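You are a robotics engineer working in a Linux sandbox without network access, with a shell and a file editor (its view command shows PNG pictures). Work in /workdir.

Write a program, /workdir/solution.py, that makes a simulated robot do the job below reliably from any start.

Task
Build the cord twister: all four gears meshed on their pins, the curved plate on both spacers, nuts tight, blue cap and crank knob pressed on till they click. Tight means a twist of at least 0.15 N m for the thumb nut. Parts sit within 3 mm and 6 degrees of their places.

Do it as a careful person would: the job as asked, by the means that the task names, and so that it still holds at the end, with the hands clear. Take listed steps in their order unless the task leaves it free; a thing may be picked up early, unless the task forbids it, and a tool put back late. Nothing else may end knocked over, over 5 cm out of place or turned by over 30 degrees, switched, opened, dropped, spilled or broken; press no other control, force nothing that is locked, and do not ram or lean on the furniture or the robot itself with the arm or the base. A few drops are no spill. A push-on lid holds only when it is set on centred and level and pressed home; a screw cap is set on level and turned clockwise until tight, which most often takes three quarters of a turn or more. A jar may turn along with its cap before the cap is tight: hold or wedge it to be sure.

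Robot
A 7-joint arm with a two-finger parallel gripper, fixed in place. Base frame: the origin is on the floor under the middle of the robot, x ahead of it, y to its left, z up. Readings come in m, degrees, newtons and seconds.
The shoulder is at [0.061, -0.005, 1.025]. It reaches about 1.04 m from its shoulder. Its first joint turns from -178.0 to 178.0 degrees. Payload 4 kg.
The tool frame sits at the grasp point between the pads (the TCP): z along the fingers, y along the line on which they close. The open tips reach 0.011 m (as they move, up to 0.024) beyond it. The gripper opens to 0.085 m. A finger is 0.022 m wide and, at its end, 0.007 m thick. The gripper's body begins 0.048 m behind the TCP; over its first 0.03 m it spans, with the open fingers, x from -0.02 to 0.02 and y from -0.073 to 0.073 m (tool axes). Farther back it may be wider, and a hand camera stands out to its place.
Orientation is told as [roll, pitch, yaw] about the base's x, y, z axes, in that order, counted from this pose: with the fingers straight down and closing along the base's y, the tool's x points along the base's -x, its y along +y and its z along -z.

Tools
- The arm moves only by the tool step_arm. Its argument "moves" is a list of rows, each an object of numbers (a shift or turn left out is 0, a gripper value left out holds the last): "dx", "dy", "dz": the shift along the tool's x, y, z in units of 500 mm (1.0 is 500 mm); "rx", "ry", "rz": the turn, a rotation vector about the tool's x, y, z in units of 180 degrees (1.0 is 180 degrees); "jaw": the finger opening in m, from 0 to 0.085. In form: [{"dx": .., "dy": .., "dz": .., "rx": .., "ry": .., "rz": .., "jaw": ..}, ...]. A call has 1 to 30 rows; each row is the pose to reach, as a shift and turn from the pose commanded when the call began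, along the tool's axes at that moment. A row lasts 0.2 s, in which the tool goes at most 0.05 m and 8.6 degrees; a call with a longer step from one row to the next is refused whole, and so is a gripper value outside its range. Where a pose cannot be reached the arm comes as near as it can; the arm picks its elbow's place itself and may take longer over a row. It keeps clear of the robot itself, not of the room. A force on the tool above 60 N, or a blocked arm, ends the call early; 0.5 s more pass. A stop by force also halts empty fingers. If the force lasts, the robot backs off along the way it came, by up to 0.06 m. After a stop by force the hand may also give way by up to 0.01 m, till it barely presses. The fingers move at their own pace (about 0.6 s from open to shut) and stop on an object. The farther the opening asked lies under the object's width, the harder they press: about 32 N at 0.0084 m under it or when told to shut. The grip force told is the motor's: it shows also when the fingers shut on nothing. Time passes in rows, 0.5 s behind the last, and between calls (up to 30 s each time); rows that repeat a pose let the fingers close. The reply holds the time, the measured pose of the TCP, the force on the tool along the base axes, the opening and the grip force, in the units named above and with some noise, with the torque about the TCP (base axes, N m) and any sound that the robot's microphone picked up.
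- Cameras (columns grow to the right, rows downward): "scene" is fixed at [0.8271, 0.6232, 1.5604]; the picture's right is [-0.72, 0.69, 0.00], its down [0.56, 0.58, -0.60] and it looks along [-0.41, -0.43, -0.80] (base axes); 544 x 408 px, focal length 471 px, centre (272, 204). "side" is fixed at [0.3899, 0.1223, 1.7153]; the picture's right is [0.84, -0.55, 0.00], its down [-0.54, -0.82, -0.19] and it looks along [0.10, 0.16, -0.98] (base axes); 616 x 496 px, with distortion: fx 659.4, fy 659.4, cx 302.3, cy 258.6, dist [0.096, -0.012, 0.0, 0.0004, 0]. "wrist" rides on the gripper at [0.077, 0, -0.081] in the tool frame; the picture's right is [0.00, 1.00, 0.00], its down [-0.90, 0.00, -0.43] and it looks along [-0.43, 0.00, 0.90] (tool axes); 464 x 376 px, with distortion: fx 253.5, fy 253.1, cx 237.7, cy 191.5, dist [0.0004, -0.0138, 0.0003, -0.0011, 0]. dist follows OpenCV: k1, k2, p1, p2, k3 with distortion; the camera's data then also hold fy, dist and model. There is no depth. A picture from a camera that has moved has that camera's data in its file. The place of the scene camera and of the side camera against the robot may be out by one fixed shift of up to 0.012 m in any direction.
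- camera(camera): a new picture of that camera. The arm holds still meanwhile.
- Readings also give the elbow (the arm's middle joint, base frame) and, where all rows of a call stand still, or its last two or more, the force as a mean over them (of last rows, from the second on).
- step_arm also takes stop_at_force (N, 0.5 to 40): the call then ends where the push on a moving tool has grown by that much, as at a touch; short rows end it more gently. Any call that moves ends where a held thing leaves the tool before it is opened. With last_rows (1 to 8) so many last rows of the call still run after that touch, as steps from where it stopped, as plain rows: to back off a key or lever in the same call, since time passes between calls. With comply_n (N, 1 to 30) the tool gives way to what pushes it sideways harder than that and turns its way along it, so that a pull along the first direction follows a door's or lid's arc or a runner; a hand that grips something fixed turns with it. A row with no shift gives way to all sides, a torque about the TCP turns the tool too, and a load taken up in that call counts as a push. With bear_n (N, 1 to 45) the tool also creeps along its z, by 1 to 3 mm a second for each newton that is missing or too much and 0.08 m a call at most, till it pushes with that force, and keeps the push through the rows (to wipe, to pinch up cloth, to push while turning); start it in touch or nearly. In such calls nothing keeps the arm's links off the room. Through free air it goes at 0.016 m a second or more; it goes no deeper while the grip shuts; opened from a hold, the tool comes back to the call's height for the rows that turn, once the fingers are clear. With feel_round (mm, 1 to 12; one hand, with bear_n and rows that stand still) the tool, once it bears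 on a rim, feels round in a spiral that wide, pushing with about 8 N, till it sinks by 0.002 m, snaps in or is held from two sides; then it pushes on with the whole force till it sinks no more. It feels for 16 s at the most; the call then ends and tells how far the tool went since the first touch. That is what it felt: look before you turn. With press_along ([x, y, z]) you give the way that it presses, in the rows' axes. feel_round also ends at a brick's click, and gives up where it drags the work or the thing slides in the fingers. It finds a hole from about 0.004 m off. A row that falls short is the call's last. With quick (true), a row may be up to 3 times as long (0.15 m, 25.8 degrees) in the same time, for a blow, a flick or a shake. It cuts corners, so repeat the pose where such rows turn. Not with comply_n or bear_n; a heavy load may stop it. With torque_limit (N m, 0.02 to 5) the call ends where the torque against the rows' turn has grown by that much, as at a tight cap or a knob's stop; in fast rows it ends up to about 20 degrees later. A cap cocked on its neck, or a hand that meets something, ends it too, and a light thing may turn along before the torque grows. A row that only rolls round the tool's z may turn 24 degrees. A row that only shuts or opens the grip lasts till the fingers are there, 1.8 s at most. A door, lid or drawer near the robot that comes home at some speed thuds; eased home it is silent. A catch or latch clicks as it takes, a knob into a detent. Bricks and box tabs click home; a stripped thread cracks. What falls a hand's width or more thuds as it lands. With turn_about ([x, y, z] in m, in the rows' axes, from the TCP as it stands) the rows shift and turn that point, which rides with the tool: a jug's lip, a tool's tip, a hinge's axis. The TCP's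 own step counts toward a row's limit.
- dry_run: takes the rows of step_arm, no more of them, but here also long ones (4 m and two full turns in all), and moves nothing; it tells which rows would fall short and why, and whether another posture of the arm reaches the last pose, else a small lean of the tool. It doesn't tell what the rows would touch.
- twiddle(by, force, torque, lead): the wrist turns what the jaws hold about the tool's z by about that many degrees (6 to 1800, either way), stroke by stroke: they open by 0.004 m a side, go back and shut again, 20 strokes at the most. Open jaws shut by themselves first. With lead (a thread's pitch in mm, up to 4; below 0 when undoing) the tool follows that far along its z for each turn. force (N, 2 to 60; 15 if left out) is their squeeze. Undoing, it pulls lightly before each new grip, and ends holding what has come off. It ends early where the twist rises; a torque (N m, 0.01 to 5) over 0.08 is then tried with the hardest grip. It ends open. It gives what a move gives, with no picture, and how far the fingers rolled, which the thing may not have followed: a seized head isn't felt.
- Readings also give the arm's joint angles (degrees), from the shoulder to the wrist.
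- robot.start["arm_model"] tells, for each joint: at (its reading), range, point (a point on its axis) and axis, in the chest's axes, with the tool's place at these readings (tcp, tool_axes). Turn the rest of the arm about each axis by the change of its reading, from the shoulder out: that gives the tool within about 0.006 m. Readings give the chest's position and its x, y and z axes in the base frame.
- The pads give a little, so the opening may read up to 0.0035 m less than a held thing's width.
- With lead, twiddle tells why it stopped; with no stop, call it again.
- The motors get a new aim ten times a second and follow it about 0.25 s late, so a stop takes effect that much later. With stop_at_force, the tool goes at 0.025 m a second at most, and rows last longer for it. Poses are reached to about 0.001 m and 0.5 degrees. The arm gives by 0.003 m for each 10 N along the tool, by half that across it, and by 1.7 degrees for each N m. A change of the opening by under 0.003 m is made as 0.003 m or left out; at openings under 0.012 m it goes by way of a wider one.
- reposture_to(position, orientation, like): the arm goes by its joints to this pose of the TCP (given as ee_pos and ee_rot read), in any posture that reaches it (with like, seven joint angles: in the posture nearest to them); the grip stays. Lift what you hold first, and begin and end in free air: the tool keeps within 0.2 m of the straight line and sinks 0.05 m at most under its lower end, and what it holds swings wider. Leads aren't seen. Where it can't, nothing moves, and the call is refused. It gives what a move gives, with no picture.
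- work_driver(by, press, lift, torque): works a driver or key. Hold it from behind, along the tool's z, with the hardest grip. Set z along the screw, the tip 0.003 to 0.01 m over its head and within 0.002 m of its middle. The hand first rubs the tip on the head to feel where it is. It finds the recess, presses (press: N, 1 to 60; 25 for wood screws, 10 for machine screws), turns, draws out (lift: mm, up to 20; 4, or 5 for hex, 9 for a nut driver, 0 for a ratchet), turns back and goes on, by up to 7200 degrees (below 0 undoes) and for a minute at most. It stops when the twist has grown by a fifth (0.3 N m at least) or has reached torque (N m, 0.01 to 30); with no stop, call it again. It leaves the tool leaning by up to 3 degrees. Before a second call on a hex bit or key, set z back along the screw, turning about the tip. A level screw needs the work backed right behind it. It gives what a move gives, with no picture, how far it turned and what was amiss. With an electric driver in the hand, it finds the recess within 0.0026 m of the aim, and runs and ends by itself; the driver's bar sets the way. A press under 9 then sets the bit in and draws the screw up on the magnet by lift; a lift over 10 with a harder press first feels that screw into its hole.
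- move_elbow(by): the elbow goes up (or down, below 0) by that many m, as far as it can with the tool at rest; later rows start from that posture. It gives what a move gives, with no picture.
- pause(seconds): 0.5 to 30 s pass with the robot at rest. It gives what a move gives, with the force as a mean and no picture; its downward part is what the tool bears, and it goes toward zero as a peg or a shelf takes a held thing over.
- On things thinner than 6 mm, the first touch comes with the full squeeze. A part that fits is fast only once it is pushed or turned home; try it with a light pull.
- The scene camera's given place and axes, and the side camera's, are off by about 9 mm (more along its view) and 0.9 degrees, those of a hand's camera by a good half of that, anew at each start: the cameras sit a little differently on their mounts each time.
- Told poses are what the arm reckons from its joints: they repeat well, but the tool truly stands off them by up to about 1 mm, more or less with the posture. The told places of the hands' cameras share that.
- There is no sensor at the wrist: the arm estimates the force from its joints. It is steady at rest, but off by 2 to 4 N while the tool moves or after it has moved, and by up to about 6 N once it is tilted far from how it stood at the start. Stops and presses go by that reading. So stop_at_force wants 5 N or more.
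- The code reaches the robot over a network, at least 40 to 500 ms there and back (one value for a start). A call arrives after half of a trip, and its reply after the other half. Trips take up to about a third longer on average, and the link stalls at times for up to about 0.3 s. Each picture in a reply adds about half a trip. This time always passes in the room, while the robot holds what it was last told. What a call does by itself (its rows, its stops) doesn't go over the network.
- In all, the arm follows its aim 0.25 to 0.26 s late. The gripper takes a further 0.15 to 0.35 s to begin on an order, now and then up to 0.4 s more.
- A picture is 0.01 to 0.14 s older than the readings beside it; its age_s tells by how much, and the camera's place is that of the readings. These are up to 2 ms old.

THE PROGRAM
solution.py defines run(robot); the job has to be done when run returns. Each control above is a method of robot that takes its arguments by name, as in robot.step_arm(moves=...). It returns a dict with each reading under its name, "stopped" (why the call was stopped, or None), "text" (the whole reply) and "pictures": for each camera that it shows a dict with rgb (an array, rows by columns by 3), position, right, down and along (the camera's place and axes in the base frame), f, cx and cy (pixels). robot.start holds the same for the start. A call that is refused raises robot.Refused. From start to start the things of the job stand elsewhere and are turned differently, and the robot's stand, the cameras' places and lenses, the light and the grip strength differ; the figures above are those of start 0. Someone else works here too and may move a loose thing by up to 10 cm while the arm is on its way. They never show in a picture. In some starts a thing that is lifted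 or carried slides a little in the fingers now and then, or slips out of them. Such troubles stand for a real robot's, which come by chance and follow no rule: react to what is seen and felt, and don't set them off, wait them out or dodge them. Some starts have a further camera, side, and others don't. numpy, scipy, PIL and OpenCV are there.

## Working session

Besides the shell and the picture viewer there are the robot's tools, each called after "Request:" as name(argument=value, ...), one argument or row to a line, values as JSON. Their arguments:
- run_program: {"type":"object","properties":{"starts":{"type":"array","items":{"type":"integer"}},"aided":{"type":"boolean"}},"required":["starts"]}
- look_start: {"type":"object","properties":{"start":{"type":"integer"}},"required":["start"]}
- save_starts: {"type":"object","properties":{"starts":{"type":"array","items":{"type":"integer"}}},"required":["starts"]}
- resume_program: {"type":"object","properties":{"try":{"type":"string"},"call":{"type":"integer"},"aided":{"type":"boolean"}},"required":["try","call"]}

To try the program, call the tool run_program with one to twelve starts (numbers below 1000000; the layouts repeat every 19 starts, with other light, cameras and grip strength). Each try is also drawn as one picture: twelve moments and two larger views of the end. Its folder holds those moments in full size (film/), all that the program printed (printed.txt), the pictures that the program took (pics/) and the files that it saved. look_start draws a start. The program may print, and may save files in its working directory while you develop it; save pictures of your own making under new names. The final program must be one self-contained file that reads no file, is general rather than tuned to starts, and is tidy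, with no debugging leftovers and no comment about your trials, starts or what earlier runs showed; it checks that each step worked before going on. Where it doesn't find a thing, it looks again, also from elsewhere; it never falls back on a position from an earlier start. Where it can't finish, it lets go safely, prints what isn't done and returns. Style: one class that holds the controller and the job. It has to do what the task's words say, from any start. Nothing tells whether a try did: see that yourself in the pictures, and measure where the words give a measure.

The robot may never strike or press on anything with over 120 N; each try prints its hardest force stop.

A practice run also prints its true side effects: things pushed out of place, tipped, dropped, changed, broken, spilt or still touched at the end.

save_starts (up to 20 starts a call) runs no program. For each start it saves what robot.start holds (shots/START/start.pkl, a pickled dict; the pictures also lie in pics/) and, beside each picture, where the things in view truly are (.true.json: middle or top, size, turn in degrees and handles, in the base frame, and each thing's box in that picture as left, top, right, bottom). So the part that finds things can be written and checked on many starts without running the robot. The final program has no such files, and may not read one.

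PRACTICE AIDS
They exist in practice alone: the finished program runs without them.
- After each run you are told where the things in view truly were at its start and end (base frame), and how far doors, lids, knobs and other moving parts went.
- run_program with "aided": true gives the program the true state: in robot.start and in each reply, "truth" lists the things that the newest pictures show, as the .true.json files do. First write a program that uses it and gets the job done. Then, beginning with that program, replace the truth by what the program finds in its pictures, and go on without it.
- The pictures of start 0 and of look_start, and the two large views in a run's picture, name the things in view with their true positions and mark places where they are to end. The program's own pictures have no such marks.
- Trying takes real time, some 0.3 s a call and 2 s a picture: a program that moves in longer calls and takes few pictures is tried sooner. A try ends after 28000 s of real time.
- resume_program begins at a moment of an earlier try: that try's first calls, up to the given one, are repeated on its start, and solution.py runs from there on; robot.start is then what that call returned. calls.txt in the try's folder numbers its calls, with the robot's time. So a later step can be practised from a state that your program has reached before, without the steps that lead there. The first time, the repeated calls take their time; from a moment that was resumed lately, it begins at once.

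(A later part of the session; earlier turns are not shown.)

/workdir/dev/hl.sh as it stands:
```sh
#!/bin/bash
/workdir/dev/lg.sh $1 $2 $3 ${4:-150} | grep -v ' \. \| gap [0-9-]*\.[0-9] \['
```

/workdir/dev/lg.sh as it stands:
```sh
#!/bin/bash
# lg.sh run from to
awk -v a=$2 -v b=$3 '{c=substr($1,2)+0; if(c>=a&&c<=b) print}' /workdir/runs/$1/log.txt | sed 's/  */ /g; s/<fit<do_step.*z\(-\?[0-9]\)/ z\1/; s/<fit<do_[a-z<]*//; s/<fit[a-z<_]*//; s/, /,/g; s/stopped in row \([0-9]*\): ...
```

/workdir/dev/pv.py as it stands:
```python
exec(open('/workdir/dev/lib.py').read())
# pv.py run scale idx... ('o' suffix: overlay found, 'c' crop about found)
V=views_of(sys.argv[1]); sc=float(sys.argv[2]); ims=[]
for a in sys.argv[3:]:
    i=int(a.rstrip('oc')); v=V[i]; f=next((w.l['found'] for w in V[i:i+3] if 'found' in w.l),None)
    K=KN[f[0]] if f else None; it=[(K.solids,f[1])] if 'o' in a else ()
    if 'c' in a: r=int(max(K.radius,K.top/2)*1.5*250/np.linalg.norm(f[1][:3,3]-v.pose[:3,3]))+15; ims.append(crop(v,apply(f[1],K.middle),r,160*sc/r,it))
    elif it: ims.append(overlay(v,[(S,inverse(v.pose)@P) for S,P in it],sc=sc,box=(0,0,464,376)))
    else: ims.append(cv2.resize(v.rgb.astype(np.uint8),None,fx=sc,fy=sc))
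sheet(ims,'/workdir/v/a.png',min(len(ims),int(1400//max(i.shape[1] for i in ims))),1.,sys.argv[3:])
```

View /workdir/v/b.png

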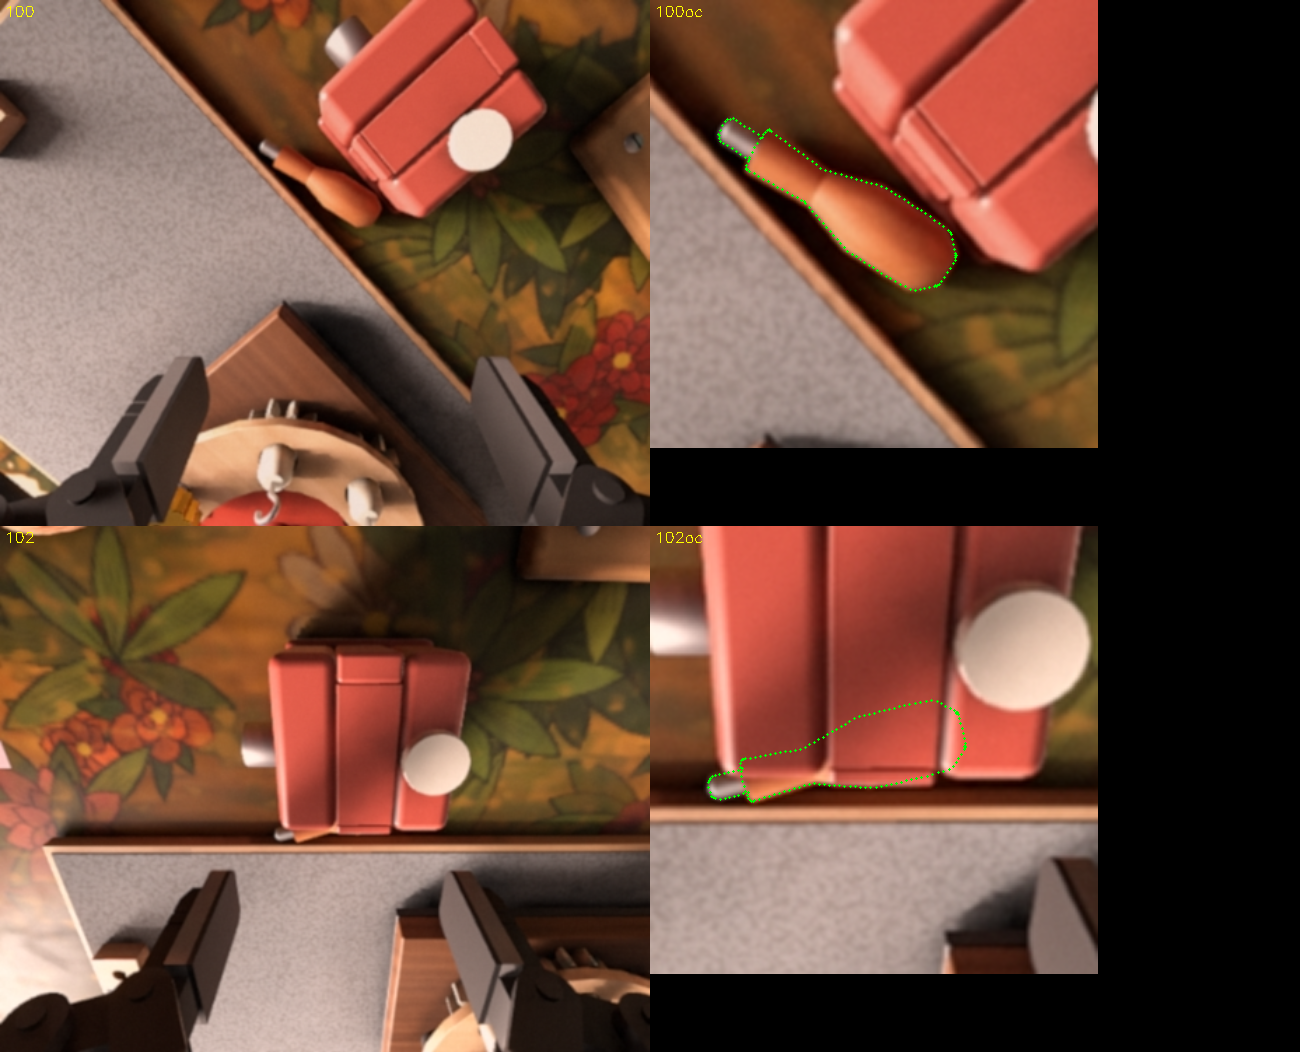

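View /workdir/v/a.png

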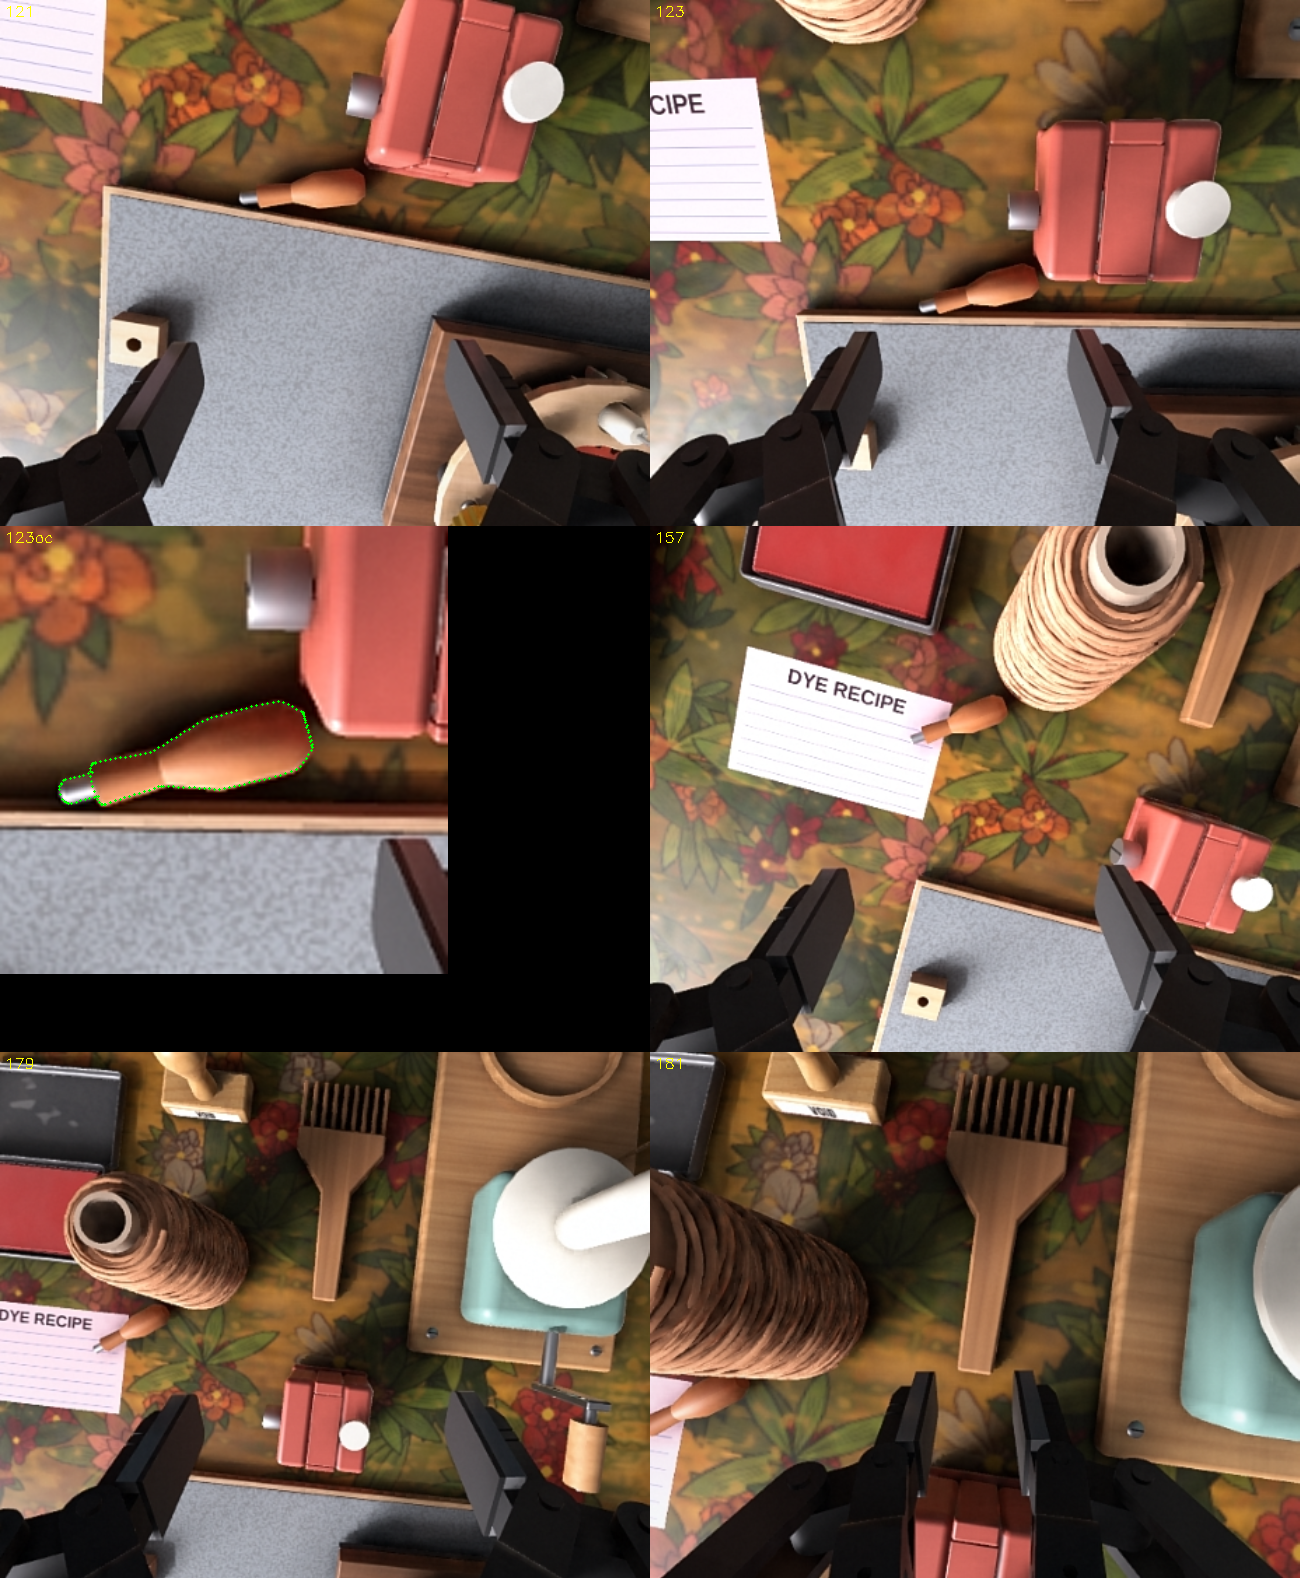

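```bash
cd /workdir && for r in 115 116 121 123 125 127; do echo "== $r"; dev/hl.sh 012_start$r 0 2000 170 | grep -B3 "RECOVER 1" | grep -v "^--"; done; echo; dev/hl.sh 012_start121 0 2000 | sed -n '/STEP thumb nut 0/,/STEP blue/p'
```

```text
== 115
c330 t447 LOCATE p86 thumb nut 0.69 merit 2.00 err [ 0.9 -2. -0.3] tilt 0/0
c330 t447 PLAN 0.86 0/59 > 0/35 gap 11.00 seat
c335 t455 PICK p88 0.82 moved [-0.1 0.2 -0. ] err [ 0.8 -1.8 -0.3] tilt 0/0 w 38.1 miss [-0.7 -0.6 -4.8] [ 0. -0. -0.3]
c335 t455 #### RECOVER 1
c502 t656 LOCATE p132 crank knob 0.82 merit 1.29 err [ 1.5 -1. -0.5] tilt 90/90
c502 t656 PLAN 2.92 0/109 > 0/-82 gap 6.00 stage t90
c508 t667 PICK p134 0.80 moved [-0. 0.3 0. ] err [ 1.5 -0.7 -0.5] tilt 90/90 w 22.4 miss [-0.1 -0.6 -9.2] [-0.1 -0. 0.1]
c508 t667 #### RECOVER 1
== 116
c183 t331 LOCATE p52 black spacer 0.92 merit 1.73 err [1.3 0.2 0.4] tilt 0/0
c183 t331 PLAN 1.24 0/95 > 0/103 gap 11.00 seat
c191 t346 PICK p54 0.93 moved [-0.2 0.3 -0. ] err [1.1 0.5 0.4] tilt 0/0 w 27.9 miss [ 0.7 0.2 -0.4] [-0. -0. 0.1]
c191 t346 #### RECOVER 1
== 121
c312 t505 LOCATE p84 thumb nut 0.83 merit 1.38 err [ 0.3 -0.8 -0.5] tilt 0/0
c312 t505 PLAN 0.92 0/85 > 0/110 gap 11.00 seat
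c320 t522 PICK p86 0.74 moved [0. 0.2 0. ] err [ 0.3 -0.7 -0.5] tilt 0/0 w 27.0 miss [-0.3 -0.2 0.1] [-0. -0.3 -0.1]
c322 t526 #### RECOVER 1
== 123
c184 t270 LOCATE p52 black spacer 0.95 merit 1.66 err [1.5 0.4 0.7] tilt 0/0
c184 t270 PLAN 1.43 0/-12 > 0/-100 gap 11.00 seat
c192 t281 PICK p54 0.85 moved [-0. -0.4 0. ] err [1.4 0. 0.7] tilt 0/0 w 27.9 miss [-0.4 0.4 -0.1] [-0. 0.1 0.4]
c192 t281 #### RECOVER 1
c446 t647 LOCATE p120 crank knob 0.56 merit 0.86 err [213.6 346.3 -0.3] tilt 90/90
c446 t647 PLAN 2.58 29/6 > -60/-132 gap 11.00 seat
c453 t660 PICK p122 0.52 moved [ 1.1 -0.4 -0. ] err [214.3 346.3 -0.3] tilt 90/90 w 31.3 miss [ 1.3 1. -0.3] [0.1 0.4 0. ]
c453 t660 #### RECOVER 1
== 125
c138 t232 SEEN p42 white hook gear 0.78 [0.1 0. 0.6] err [ 1. -0.4 0.1] tilt 0/0 yaw -0.4
c138 t232 ==== STEP white hook gear 2 real 391
c147 t243 LOCATE p44 white hook gear 0.31 merit 1.20 err [ 50.2 -40.1 0.3] tilt 0/0 yaw 1.9
c147 t243 #### RECOVER 1
c455 t734 REFIT True [74. 74.] [ 0.4 0.2 -0. ] yaw 0.7 phase -0.1
c461 t746 HOLD p121 0.47 slid 0.38 [ 0.3 -0.1 -0.3] [-0. 0.9 -0. ] err [ 0. -0.5 0.1] tilt 1/7
c461 t746 REFIT True [77. 73.] [-0.1 -0.1 0. ] yaw 0.1 phase 0.4
c466 t758 #### RECOVER 1
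== 127
c225 t343 PICK p62 0.67 moved [-0.1 0. 0. ] err [ 1.5 0.6 -0.1] tilt 88/90 w 15.6 miss [0.7 0.3 0.3] [ 0.4 0.1 -0.3]
c229 t348 HOLD p63 0.83 slid 0.80 [-0.5 0.2 0.1] [-0.1 -1.3 0. ] err [0.9 0.7 0.2] tilt 91/88
c241 t363 LOCATE p65 black spacer 0.47 merit 2.00 err [ 5.3 -0.3 0.8] tilt 90/90
c241 t363 #### RECOVER 1

c269 t441 ==== STEP thumb nut 0 real 724
c277 t452 LOCATE p76 thumb nut 0.82 merit 1.54 err [ 0.4 -1.1 -0.3] tilt 0/0
c277 t452 PLAN 0.86 0/48 > 0/-60 gap 11.00 seat
c284 t467 PICK p78 0.82 moved [-0.2 -0. -0. ] err [ 0.2 -1.2 -0.3] tilt 0/0 w 25.1 miss [0.8 0.2 0.3] [0.1 0.3 0.3]
c288 t473 HOLD p79 0.68 slid 0.60 [-0.1 0.3 0. ] [ 0.3 0.4 -0.1] err [-0. -0.4 0. ] tilt 1/1
c288 t473 REFIT True [62. 64.] [ 0.2 0.4 -0.4] yaw 0.3 phase -0.0
c304 t493 REFIT True [51. 41. 55. 67. 69. 67.] [-0.3 -0.3 0.1] yaw -0.5 phase 0.2
c304 t493 SEEN p82 thumb nut 0.07 [ 1.2 1. -2. ] err [-15.2 6.2 -5.4] tilt 4/92
c304 t493 ==== STEP thumb nut 1 real 812
c312 t505 LOCATE p84 thumb nut 0.83 merit 1.38 err [ 0.3 -0.8 -0.5] tilt 0/0
c312 t505 PLAN 0.92 0/85 > 0/110 gap 11.00 seat
c320 t522 PICK p86 0.74 moved [0. 0.2 0. ] err [ 0.3 -0.7 -0.5] tilt 0/0 w 27.0 miss [-0.3 -0.2 0.1] [-0. -0.3 -0.1]
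c322 t526 #### RECOVER 1
c349 t558 REFIT True [59. 60. 61. 64. 68. 67.] [ 0.3 0.2 -0.5] yaw -0.2 phase 0.3
c349 t558 STOCK cap:68/92@407,605 nut:64/89@592,298 knob:34/76@277,432 knob:33/49@643,594 nut:35/43@465,285 nut:28/33@505,210
c356 t579 LOCATE p101 thumb nut 0.86 merit 1.54 err [ 0.3 -0.8 0.6] tilt 180/180
c362 t587 LOCATE p104 thumb nut 0.56 merit 0.80 err [ 0.4 -0.6 -0. ] tilt 90/92
c362 t587 PLAN 3.79 -30/-36 > 59/-97 gap 11.00 stage t0
c370 t603 PICK p106 0.57 moved [-0.1 -0.1 -0. ] err [ 0.4 -0.6 -0. ] tilt 90/92 w 25.1 miss [ 0.4 -0. 0.6] [0.4 0.1 0.2]
c374 t610 HOLD p107 0.61 slid 0.57 [-0.1 0.2 0.1] [-0.2 0. -0.6] err [-0.7 0.2 0.3] tilt 1/2
c385 t627 LOCATE p109 thumb nut 0.84 merit 2.00 err [ 0.4 -0.4 -0.4] tilt 0/0
c385 t627 PLAN 0.86 0/15 > 0/-82 gap 11.00 seat
c393 t642 PICK p111 0.74 moved [-0.4 -0.2 -0. ] err [ 0.1 -0.5 -0.4] tilt 0/0 w 27.0 miss [ 0.1 0.1 -0.4] [ 0.2 0.1 -0.2]
c397 t648 HOLD p112 0.70 slid 0.64 [-0.2 0.3 0.1] [ 0.8 1. -0. ] err [ 0.1 -0.2 -0.9] tilt 1/1
c397 t648 REFIT True [56. 64.] [-0.4 0. 0.3] yaw 1.2 phase -0.9
c408 t661 REFIT True [63. 56. 54. 69. 67. 67.] [-0.2 -0.6 0.7] yaw -0.9 phase 0.8
c408 t661 SEEN p115 thumb nut 0.79 [ 0.8 -0.5 6.2] err [ 0.3 -0.1 0.5] tilt 1/1
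c408 t661 ==== STEP blue hub cap 0 real 1058
```

```bash
cd /workdir && cat src/i_spots.py src/d_kit.py
```

```text
# ---------------------------------------------------------------- where parts may be

def footprint(part_kind, rotation):
    """Filters for the mean within a part's outline, and for that in a ring round it."""
    points = (part_kind.skin - part_kind.middle) @ rotation.T
    reach = int(np.abs(points[:, :2]).max() / CELL) + 9
    x, y = np.round(points[:, :2] / CELL).astype(int).T + reach
    filled = np.zeros((2 * reach + 1,) * 2, np.uint8)
    filled[y, x] = 1
    inner = cv2.erode(filled, disc(1))
    ring = cv2.dilate(filled, disc(7)) - cv2.dilate(filled, disc(2))
    return np.float32(inner / inner.sum()), np.float32(ring / ring.sum())


def likely_spots(part_kind, alike, rise, doubt, count):
    """Where this kind of part may be: (score, point in the map, rotation).  The maps tell the
    colour's likeness, the rise over all that is known, and what to take off the score."""
    raised = 0.1 + 0.9 / (1 + np.exp((4 * MM - rise) / (1.5 * MM)))
    tallest = max(part_kind.top, 2 * part_kind.radius) if part_kind.width < 20 * MM else 32 * MM
    evidence = raised * (0.15 + 0.85 * np.nan_to_num(alike))
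    evidence = np.float32(evidence * (rise < tallest + 8 * MM))
    if part_kind is KNOB:
        rotations = [turn([0, 0, yaw]) @ turn([0, 90, 0]) for yaw in range(0, 360, 15)]
    else:
        rotations = [turn([0, 0, yaw]) for yaw in range(0, 360, 4 if part_kind is PLATE else 360)]
    crowding = np.float32(0.7 * evidence + 0.3 * raised)
    scores = np.array([cv2.filter2D(evidence, -1, inner) - cv2.filter2D(crowding, -1, ring)
                       for inner, ring in (footprint(part_kind, r) for r in rotations)])
    best, score = scores.argmax(0), scores.max(0) - doubt
    spots = []
    for _ in range(count):
        at = np.unravel_index(score.argmax(), score.shape)
        spots.append((score[at], MAP_GRID[at], rotations[best[at]]))
        apart = 40 * MM if part_kind is KNOB else 1.6 * part_kind.radius
        score[np.linalg.norm(MAP_GRID - MAP_GRID[at], axis=2) < apart] = -1
    return spots


def best_views(views, point, count=3):
    """The views that show a point clear of the fingers, and from nearest."""
    margin = np.array([direction(a) for a in range(0, 360, 90)]) * 15 * MM
    seeing = [view for view in views if in_sight(view, project(view, point + margin)).all()]
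    return sorted(seeing, key=lambda view: np.linalg.norm(view.pose[:3, 3] - point))[:count]


def unrest(part_kind, pose, ground):
    """By how much a pose, given in the map's frame, sinks in, floats or would topple."""
    skin = apply(pose, part_kind.skin)
    under = np.array([ground[cells_of(skin + CELL * direction(a))] for a in range(0, 360, 90)])
    sunk, gaps = (under.min(0) - skin[:, 2]).max(), skin[:, 2] - under.max(0)
    if part_kind is PLATE:
        return max(sunk - 1.5 * MM, gaps.min() - 10 * MM, 0)
    touching = skin[gaps < max(gaps.min(), 0) + 1.2 * MM, :2]
    feet = cv2.convexHull(np.float32(touching / MM))
    over = -cv2.pointPolygonTest(feet, tuple(apply(pose, part_kind.middle)[:2] / MM), True) * MM
    return max(sunk - 1.5 * MM, gaps.min() - 1.5 * MM, 0) + np.clip(over - MM, 0, 5 * MM)


def settled(part_kind, pose):
    """The pose turned into the nearest way of resting on level ground, if one is near."""
    axis = pose[:3, 2]
    tilt = min(part_kind.rests, key=lambda rest: abs(rest - tilt_of(pose)))
    if abs(tilt - tilt_of(pose)) > 18:
        return None
    wanted = turn(tilt * direction(heading(axis) + 90)) @ UP
    pivot = frame(apply(pose, part_kind.middle))
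    return frame(pivot[:3, 3], swing(axis, wanted)) @ inverse(pivot) @ pose


def misfit(part_kind, pose, heights):
    """How ill a pose, given in the map's frame, agrees with the measured heights."""
    skin = apply(pose, part_kind.skin)
    rows, columns = cells_of(skin)
    measured = heights[rows.min():rows.max() + 1, columns.min():columns.max() + 1]
    top = np.zeros_like(measured)
    np.maximum.at(top, (rows - rows.min(), columns - columns.min()), np.float32(skin[:, 2]))
    inner = cv2.erode(np.uint8(top > 0), disc(1), borderValue=0) > 0
    errors = np.minimum(np.nan_to_num(np.abs(measured - top)[inner] / MM, nan=4), 8)
    return 0.04 * max(errors.mean() - 2.5, 0) if inner.any() else 0.0


def identify(views, part_kind, spot, rotation, site, slack):
    """The part that may rest round a spot of the map, with its pose and how well that fits.
    The site has the map's frame (table), its ground and its measured heights."""
    reach = np.linalg.norm(MAP_GRID - spot * [1, 1, 0], axis=2) < part_kind.radius + slack
    low, high = site.ground[reach].min(), site.ground[reach].max()
    high += 8 * MM if part_kind is PLATE else 0
    place = apply(site.table, [*spot[:2], (low + high) / 2])
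    rotations = attitudes(part_kind)
    if part_kind is PLATE:
        rotations = [r @ turn([0, 0, heading(rotation[:, 0]) + a])
                     for r in rotations for a in (-3, 0, 3)]
    to_map = inverse(site.table)

    def unlikelihood(pose):
        return (misfit(part_kind, to_map @ pose, site.heights)
                + min(0.02 * unrest(part_kind, to_map @ pose, site.ground) / MM, 0.2))

    found = search_poses(views, part_kind, [resting(part_kind, place, r) for r in rotations],
                         (slack, slack, (high - low) / 2 + MM))
    starts = [pose for _, pose in found if tilt_of(pose) < 1][:1]
    apart = min(17, np.degrees(4 * MM / part_kind.radius))
    for _, pose in sorted(found[:60], key=lambda f: 0.5 * unlikelihood(f[1]) - f[0]):
        if len(starts) < 6 and all(angle_between(pose[:3, 2], p[:3, 2]) > apart for p in starts):
            starts.append(pose)
    parts = []
    for start in starts:
        fits = [(*fit_part(views, part_kind, start, FREE), 0.0)]
        level = settled(part_kind, start if tilt_of(start) < 1 else fits[0][0])
        if level is not None:
            fits.append((*fit_part(views, part_kind, level, LEVEL), 0.04))
        for pose, score, credit in fits:
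            score += credit - unlikelihood(pose)
            if part_kind is SPACER and tilt_of(pose) > 100:
                pose = pose @ SPACER_FLIP
            parts.append(Record(kind=part_kind, pose=pose, score=score))
    return max(parts, key=lambda part: part.score)


def overlap(a, b):
    """Whether two parts would take up the same room."""
    return any(inside(q.kind.bulk, apply(inverse(q.pose) @ p.pose, p.kind.core)).mean() > 0.08
               for p, q in ((a, b), (b, a)))

# ---------------------------------------------------------------- the kit

BOARD_SIZE = np.array([500, 210]) * MM
BOARD_HEIGHT = 9.2 * MM
BASE_SIZE = np.array([158.8, 122.9]) * MM
BASE_HEIGHT = 22 * MM
AXLE = np.array([0, -12.0])
GEAR_PINS = [AXLE + 51.8 * direction(a)[:2] for a in (45, 90, 135)]
STUDS = [AXLE + 54.0 * direction(a)[:2] for a in (-3, 183)]
CRANK_HOLE = np.array([24.5, 0, 10])

BOARD_SLAB = [slab(box_outline(*BOARD_SIZE / MM), 0, BOARD_HEIGHT / MM, 0.5)]
BASE_SLAB = [slab(box_outline(*BASE_SIZE / MM), -22, 0, 1.1)]
AXLE_SOLIDS = [lathe([(9, 0), (9, 0.4)], [(9, 0.4)], AXLE),
               lathe([(4, 0.4), (4, 28), (3, 29), (3, 36), (2, 37)],
                     [(4, 28), (3, 36), (2, 37)], AXLE)]
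PIN_SOLIDS = [[lathe([(6, 0), (6, 0.4)], [(6, 0.4)], at),
               lathe([(2.95, 0.4), (2.95, 14.8), (2, 15.8)], [(2.95, 14.8), (2, 15.8)], at)]
              for at in GEAR_PINS]
STUD_SOLIDS = [[lathe([(2.9, 0), (2.9, 29), (2, 30)], [(2.9, 0), (2.9, 20), (2.9, 29), (2, 30)], at)]
               for at in STUDS]
BASE_SOLIDS = BASE_SLAB + AXLE_SOLIDS + sum(PIN_SOLIDS + STUD_SOLIDS, [])


def skin_of(solids):
    """Points about a millimetre apart on the surface of the solids."""
    span = np.arange(-80, 80.1) * MM
    low, high = min(solid.low for solid in solids), max(solid.high for solid in solids)
    levels = np.linspace(low + 0.1 * MM, high - 0.1 * MM, int((high - low) / MM))
    grid = np.stack(np.meshgrid(span, span, levels), -1)
    filled = inside(solids, grid)
    return grid[filled & ~ndimage.binary_erosion(filled)], grid[ndimage.binary_erosion(filled)]


def kind(name, count, solids, colour, grip, width, rests, tilts, teeth=0, rough=None, hull=()):
    """A kind of part, standing on z = 0.

    colour is a mean and a spread of tints, grip the span of heights that the pads may hold,
    rests its tilts on level ground and tilts all that it may have.  rough is a plainer shape
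    for the first search, and hull what else takes up room.
    """
    bulk = solids + list(hull)
    skin, body = skin_of(bulk)
    body = body[inside(solids, body)]
    return Record(name=name, count=count, solids=solids, rough=rough or solids, bulk=bulk,
                  colour=np.array(colour, np.float32), grip=np.array(grip) * MM, width=width * MM,
                  rests=rests, tilts=tilts, teeth=teeth, skin=skin, middle=UP * body.mean(0),
                  core=body[np.random.default_rng(0).choice(len(body), 60)],
                  top=max(solid.high for solid in bulk), radius=np.hypot(*skin[:, :2].T).max())


def plate_outline():
    arc = np.array([direction(a)[:2] for a in np.linspace(-14.6, 194.6, 22)])
    return np.r_[67.9 * arc, 37.7 * arc[::-1]]


def knurl_outline():
    return np.array([(11.9 if i % 2 else 13.6) * direction(11.25 * i)[:2] for i in range(32)])


RED_GEAR = kind(
    "big red gear", 1,
    [prism(toothed(24, [(32.5, 3.0), (35.8, 2.2), (38.75, 0.9)]), 0, 10,
           [(*CRANK_HOLE[:2], 3.2)], gap=2.5),
     lathe([(11, 10), (11, 28)], [(11, 10), (11, 28), (4.2, 28)])],
    [(0.9, 0.05, -0.1), (0.35, 0.15, 0.8)], (11.5, 28), 22, [0], (0, 8, 14, 22), teeth=24)
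HOOK_GEAR = kind(
    "white hook gear", 3,
    [prism(toothed(10, [(11.5, 2.0), (15, 2.1), (17.8, 0.9)]), 0, 9.3, gap=2),
     lathe([(6.95, 9.3), (6.95, 24.3), (4, 29)], [(6.95, 24.3), (4, 29)])],
    [(0.02, 0.06, 0.3), (0.12, 0.15, 0.4)], (10.8, 24), 14,
    [0], (0, 20, 40, 75, 105), teeth=10,
    hull=[lathe([(1.5, 29), (1.5, 33), (6, 38), (6, 43), (3, 46)])])
SPACER = kind(
    "black spacer", 2,
    [lathe([(8.5, 0), (8.5, 14)], [(8.5, 0), (3.35, 0), (8.5, 14), (3.35, 14)])],
    [(0.02, 0, -0.8), (0.13, 0.15, 0.5)], (0, 14), 17, [0, 90], (0, 25, 45, 65, 90))
PLATE = kind(
    "curved plate", 1,
    [prism(plate_outline(), 0, 6, [(*(at - AXLE), 7.7) for at in GEAR_PINS]
           + [(*(at - AXLE), 3.55) for at in STUDS], gap=2.5)],
    [(0.15, 0.2, 0.35), (0.12, 0.14, 0.35)], (0, 6), 30.2, [0], (0, 5, 11))
NUT_COLLAR = lathe([(7.5, 0), (7.5, 5)], [(7.5, 0), (3.35, 0)])
NUT = kind(
    "thumb nut", 2, [prism(knurl_outline(), 5, 14, [(0, 0, 3.35)], gap=2), NUT_COLLAR],
    [(0.25, 0.95, -0.6), (0.15, 0.35, 0.8)], (5, 14), 26.6,
    [0, 90, 180], (0, 18, 36, 54, 72, 90, 125, 160, 180), teeth=16,
    rough=[lathe([(12.9, 5), (12.9, 14)], [(12.9, 5), (12.9, 14), (3.35, 14)]), NUT_COLLAR])
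CAP = kind(
    "blue hub cap", 1,
    [lathe([(9.5, 0), (9.5, 12.1), (6.5, 13.7), (3.3, 14.7), (0, 15)],
           [(9.5, 0), (3.2, 0), (9.5, 12.1)])],
    [(-0.45, -0.33, 0), (0.25, 0.2, 0.8)], (0, 12), 19,
    [0, 90], (0, 25, 50, 70, 90, 125, 160))
KNOB = kind(
    "crank knob", 1,
    [lathe([(2, 0), (2.9, 1), (2.9, 9)], [(2, 0)]),
     lathe([(5.1, 9), (4.2, 23.7), (8.4, 37.6), (8.55, 49.5), (8.1, 56), (4.2, 60.2)],
           [(5.1, 9), (4.2, 60.2)])],
    [(0.43, 0.4, -0.15), (0.15, 0.17, 0.7)], (37, 56), 17, [90], (70, 80, 90, 100))
SPACER_FLIP = frame(SPACER.top * UP, turn([180, 0, 0]))
PINS = Record(skin=skin_of(BASE_SOLIDS[1:])[0])
KINDS = [RED_GEAR, HOOK_GEAR, SPACER, PLATE, NUT, CAP, KNOB]


def seat(at, height, angle=0.0):
    """A place on the base, from millimetres."""
    return frame(np.r_[at[:2], height] * MM, turn([0, 0, angle]))


def seat_of(part_kind, slot, phase):
    """Where a part belongs on the base, when the red gear is turned by phase."""
    if part_kind is HOOK_GEAR:
        toward = heading(GEAR_PINS[slot] - AXLE)
        return seat(GEAR_PINS[slot], 0.4, toward + 162 + 2.4 * (toward - phase))
    if part_kind is KNOB:
        return seat(AXLE + CRANK_HOLE[0] * direction(phase)[:2], 1.4)
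    if part_kind is RED_GEAR:
        return seat(AXLE, 0.4, phase)
    if part_kind is SPACER or part_kind is NUT:
        return seat(STUDS[slot], 0 if part_kind is SPACER else 20)
    return seat(AXLE, 14 if part_kind is PLATE else 29)
```

```bash
cd /workdir && export OMP_NUM_THREADS=1 && dev/lg.sh 012_start115 331 335 160 | cut -c1-130; echo; dev/lg.sh 012_start115 503 508 130; echo; dev/lg.sh 012_start116 186 191 130; echo;  dev/lg.sh 012_start123 187 192 130; echo; dev/lg.sh 012_start121 288 300 130;  echo; dev/lg.sh 012_start125 443 466 130; python3 dev/pv.py 012_start115 1.2 88oc 134 134oc && cp v/a.png v/b.png;  python3 dev/pv.py 012_start121 1.2 79oc 79 82
```

```text
c331 t451 . travel<pick<pick z61.2 F [1.5,2.3,0.1] w38.1 q [13,65,-24,36,22,80,51] 
c332 t452 . travel<pick<pick z55.6 F [0.3,2.1,-0.8] w38.1 q [13,65,-24,37,22,79,51] 
c334 t453 . pick<pick z20.1 F [-0.3,1.1,-2.0] w38.1 q [13,67,-24,39,23,75,51] 
c335 t455 . pick<pick z8.4 F [-0.5,1.0,-0.6] w38.1 q [13,68,-23,40,23,74,51] STOP3
c335 t455 PICK p88 0.82 moved [-0.1 0.2 -0. ] err [ 0.8 -1.8 -0.3] tilt 0/0 w 38.1 miss [-0.7 -0.6 -4.8] [ 0. -0. -0.3]
c335 t455 #### RECOVER 1

c503 t660 . travel<pick<pick z113.6 F [1.5,0.5,-1.7] w85.1 q [33,23,-2,109,0,35,6] 
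c504 t663 . travel<pick<pick z111.3 F [-0.7,1.2,-0.2] w22.7 q [24,39,-30,84,21,61,93] 
c505 t664 . travel<pick<pick z57.9 F [0.7,1.2,-1.9] w22.7 q [25,43,-28,88,23,53,90] 
c507 t666 . pick<pick z20.9 F [-0.2,1.3,-2.5] w22.7 q [26,46,-26,90,25,49,89] 
c508 t667 . pick<pick z14.7 F [-0.1,0.1,-1.2] w22.4 q [26,47,-26,90,26,48,88] STOP2
c508 t667 PICK p134 0.80 moved [-0. 0.3 0. ] err [ 1.5 -0.7 -0.5] tilt 90/90 w 22.4 miss [-0.1 -0.6 -9.2] [-0.1 -0. 0.1]
c508 t667 #### RECOVER 1

c186 t339 . travel<pick<pick z47.9 F [-0.1,-0.1,1.4] w27.9 q [59,66,-22,36,20,79,88] 
c188 t342 . pick<pick z11.5 F [-1.6,0.5,0.6] w27.9 q [59,68,-22,38,21,75,87] 
c189 t343 . pick<pick z-3.9 F [-0.8,2.2,1.3] w27.9 q [59,69,-21,39,21,73,87] 
c190 t345 . set_jaw<pick<pick z-4.0 F [-0.6,2.0,1.1] w0.0 q [59,69,-21,39,21,73,87] 
c191 t346 . set_jaw<pick<pick z-4.0 F [-0.7,1.9,1.1] w27.9 q [59,69,-21,39,21,73,87] 
c191 t346 PICK p54 0.93 moved [-0.2 0.3 -0. ] err [1.1 0.5 0.4] tilt 0/0 w 27.9 miss [ 0.7 0.2 -0.4] [-0. -0. 0.1]
c191 t346 #### RECOVER 1

c187 t275 . travel<pick<pick z47.7 F [0.9,-0.5,0.1] w27.6 q [57,63,2,39,-2,76,-11] 
c189 t277 . pick<pick z11.5 F [0.9,-0.3,0.5] w27.6 q [57,65,2,41,-2,72,-11] 
c190 t278 . pick<pick z-3.9 F [0.7,0.2,-0.6] w27.6 q [57,66,2,43,-2,70,-11] 
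c191 t280 . set_jaw<pick<pick z-3.8 F [0.7,0.3,-0.5] w0.0 q [57,66,2,43,-2,70,-11] 
c192 t281 . set_jaw<pick<pick z-3.8 F [0.7,0.3,-0.6] w27.9 q [57,66,2,43,-2,70,-11] 
c192 t281 PICK p54 0.85 moved [-0. -0.4 0. ] err [1.4 0. 0.7] tilt 0/0 w 27.9 miss [-0.4 0.4 -0.1] [-0. 0.1 0.4]
c192 t281 #### RECOVER 1

c288 t473 HOLD p79 0.68 slid 0.60 [-0.1 0.3 0. ] [ 0.3 0.4 -0.1] err [-0. -0.4 0. ] tilt 1/1
c288 t473 REFIT True [62. 64.] [ 0.2 0.4 -0.4] yaw 0.3 phase -0.0
c289 t475 . start_on z57.1 F [-1.8,-1.6,-0.1] w25.1 q [38,38,4,93,-3,49,-56] 
c290 t476 . start_on z53.1 F [-2.6,-1.8,3.7] w25.1 q [38,38,4,93,-3,48,-56] 
c290 t476 gap 7.8 [0.2 0.9]
c290 t476 gap 7.8 [0.2 0.9]
c290 t476 gap 7.8 [0.2 0.9]
c291 t477 . rest_nut z53.1 F [-2.8,-2.1,5.1] w25.1 q [38,38,4,93,-3,48,-56] 
c291 t477 gap 7.8 [0.2 0.9]
c291 t477 gap 7.8 [0.2 0.9]
c292 t478 . rest_nut z53.1 F [-3.3,-2.2,6.8] w25.1 q [38,38,4,93,-3,48,-56] 
c292 t478 gap 7.8 [0.1 1. ]
c292 t478 gap 7.8 [0.1 1. ]
c293 t480 . rest_nut z53.1 F [-3.7,-2.4,8.8] w25.1 q [38,38,4,93,-3,48,-56] 
c293 t480 gap 7.8 [-0. 1.]
c293 t480 gap 7.8 [-0. 1.]
c294 t481 . rest_nut z53.1 F [-4.2,-2.9,10.5] w25.1 q [38,38,4,93,-3,48,-56] 
c294 t481 gap 7.8 [-0.1 1.1]
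c295 t483 . set_jaw<release z53.2 F [-2.4,-1.1,-0.2] w33.1 q [38,38,4,93,-3,48,-56] 
c296 t485 . fit<do_step<do_step<build z77.3 F [1.3,-0.4,-1.7] w33.1 q [38,36,4,92,-3,52,-57] 
c297 t486 . travel<close_views<seen_at z90.6 F [-1.8,-0.4,-2.1] w33.1 q [39,35,4,91,-3,54,-57] 
c298 t488 . travel<close_views<seen_at z92.5 F [-0.3,0.8,-1.6] w85.1 q [77,54,28,69,12,74,-115] 
c299 t489 . travel<close_views<seen_at z67.6 F [0.3,0.6,-2.1] w85.1 q [77,56,28,69,12,72,-116] 

c443 t712 . pick<pick z4.2 F [-0.1,-1.5,0.7] w27.5 q [6,64,-44,81,3,46,92] 
c444 t713 . set_jaw<pick<pick z4.4 F [0.5,-1.0,-0.4] w16.8 q [6,64,-44,81,3,46,92] 
c445 t714 . pick<pick z18.9 F [0.9,-1.7,-1.0] w16.8 q [6,63,-44,81,2,47,91] 
c445 t714 PICK p118 0.74 moved [0.2 0.1 0. ] err [ 1. -0.7 0.4] tilt 90/90 w 16.8 miss [-0.5 -0.2 -0.5] [-0. 0.2 0. ]
c446 t716 . travel<start_on z84.9 F [0.7,-2.8,-0.1] w16.8 q [5,57,-46,79,1,53,89] 
c447 t721 . travel<start_on z116.9 F [-0.5,-2.1,0.6] w16.8 q [10,71,-11,34,-37,98,-64] 
c448 t722 . travel<start_on z78.1 F [0.4,-2.4,0.3] w16.8 q [10,73,-10,36,-37,94,-62] 
c449 t722 HOLD p119 0.31 slid 0.31 SLID [ 1.3 0.5 -0.3] [-0.7 -6.9 0.4] err [ 0.7 -0.8 -0.1] tilt 7/1
c449 t722 REFIT True [51. 68.] [-0.1 -0.1 0. ] yaw -0.6 phase 0.5
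c450 t724 . start_on z72.6 F [0.9,-1.5,0.5] w16.8 q [12,68,-8,42,-34,88,-61] 
c451 t725 . start_on z71.0 F [1.1,-2.0,4.9] w16.8 q [12,68,-8,43,-34,87,-60] 
c451 t725 gap 8.6 [-0.5 -0.5]
c452 t732 . wiggle<start_on z70.9 F [-1.0,-2.2,4.8] w16.8 q [12,68,-8,43,-34,87,-61] 
c452 t732 gap 8.5 [-0.1 -0.7]
c453 t733 . start_on z82.9 F [-0.1,-2.1,-1.3] w16.8 q [12,67,-8,43,-34,88,-62] 
c454 t734 . start_on z79.8 F [-0.3,-2.4,0.0] w16.8 q [12,67,-8,43,-34,88,-61] 
c455 t734 HOLD p120 0.39 slid 0.31 [ 0. -0.1 -0.1] [-0.1 0. 0.2] err [ 0.4 -1.1 -0.1] tilt 0/7
c455 t734 REFIT True [74. 74.] [ 0.4 0.2 -0. ] yaw 0.7 phase -0.1
c456 t736 . start_on z73.3 F [1.3,-1.5,1.2] w16.8 q [12,68,-8,42,-34,88,-60] 
c457 t737 . start_on z71.1 F [0.1,-2.3,4.8] w16.8 q [12,68,-8,42,-34,88,-60] 
c457 t737 gap 8.8 [-0.3 -0.6]
c458 t744 . wiggle<start_on z71.1 F [0.5,-0.7,4.6] w16.8 q [12,68,-8,43,-34,87,-60] 
c458 t744 gap 8.8 [-0.7 -1.3]
c459 t745 . start_on z82.4 F [1.2,-2.2,0.2] w16.8 q [12,67,-8,42,-34,89,-61] 
c460 t746 . start_on z83.7 F [0.8,-2.0,0.2] w16.8 q [12,67,-8,42,-34,89,-61] 
c461 t746 HOLD p121 0.47 slid 0.38 [ 0.3 -0.1 -0.3] [-0. 0.9 -0. ] err [ 0. -0.5 0.1] tilt 1/7
c461 t746 REFIT True [77. 73.] [-0.1 -0.1 0. ] yaw 0.1 phase 0.4
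c462 t748 . start_on z73.0 F [-0.2,-1.4,1.2] w16.8 q [11,68,-9,42,-34,88,-60] 
c463 t749 . start_on z70.8 F [-1.3,-1.4,6.2] w16.8 q [12,69,-9,41,-34,89,-60] 
c463 t749 gap 8.6 [-1. -0.3]
c464 t756 . wiggle<start_on z70.3 F [0.9,-0.1,4.9] w16.8 q [12,69,-9,41,-34,89,-60] 
c464 t756 gap 8.1 [-0.8 -1.9]
c465 t757 . start_on z82.7 F [0.8,-1.8,0.1] w16.8 q [12,68,-8,41,-34,90,-61] 
c466 t758 . start_on z86.0 F [0.1,-1.8,0.1] w16.8 q [11,68,-9,41,-34,90,-61] 
c466 t758 #### RECOVER 1
```

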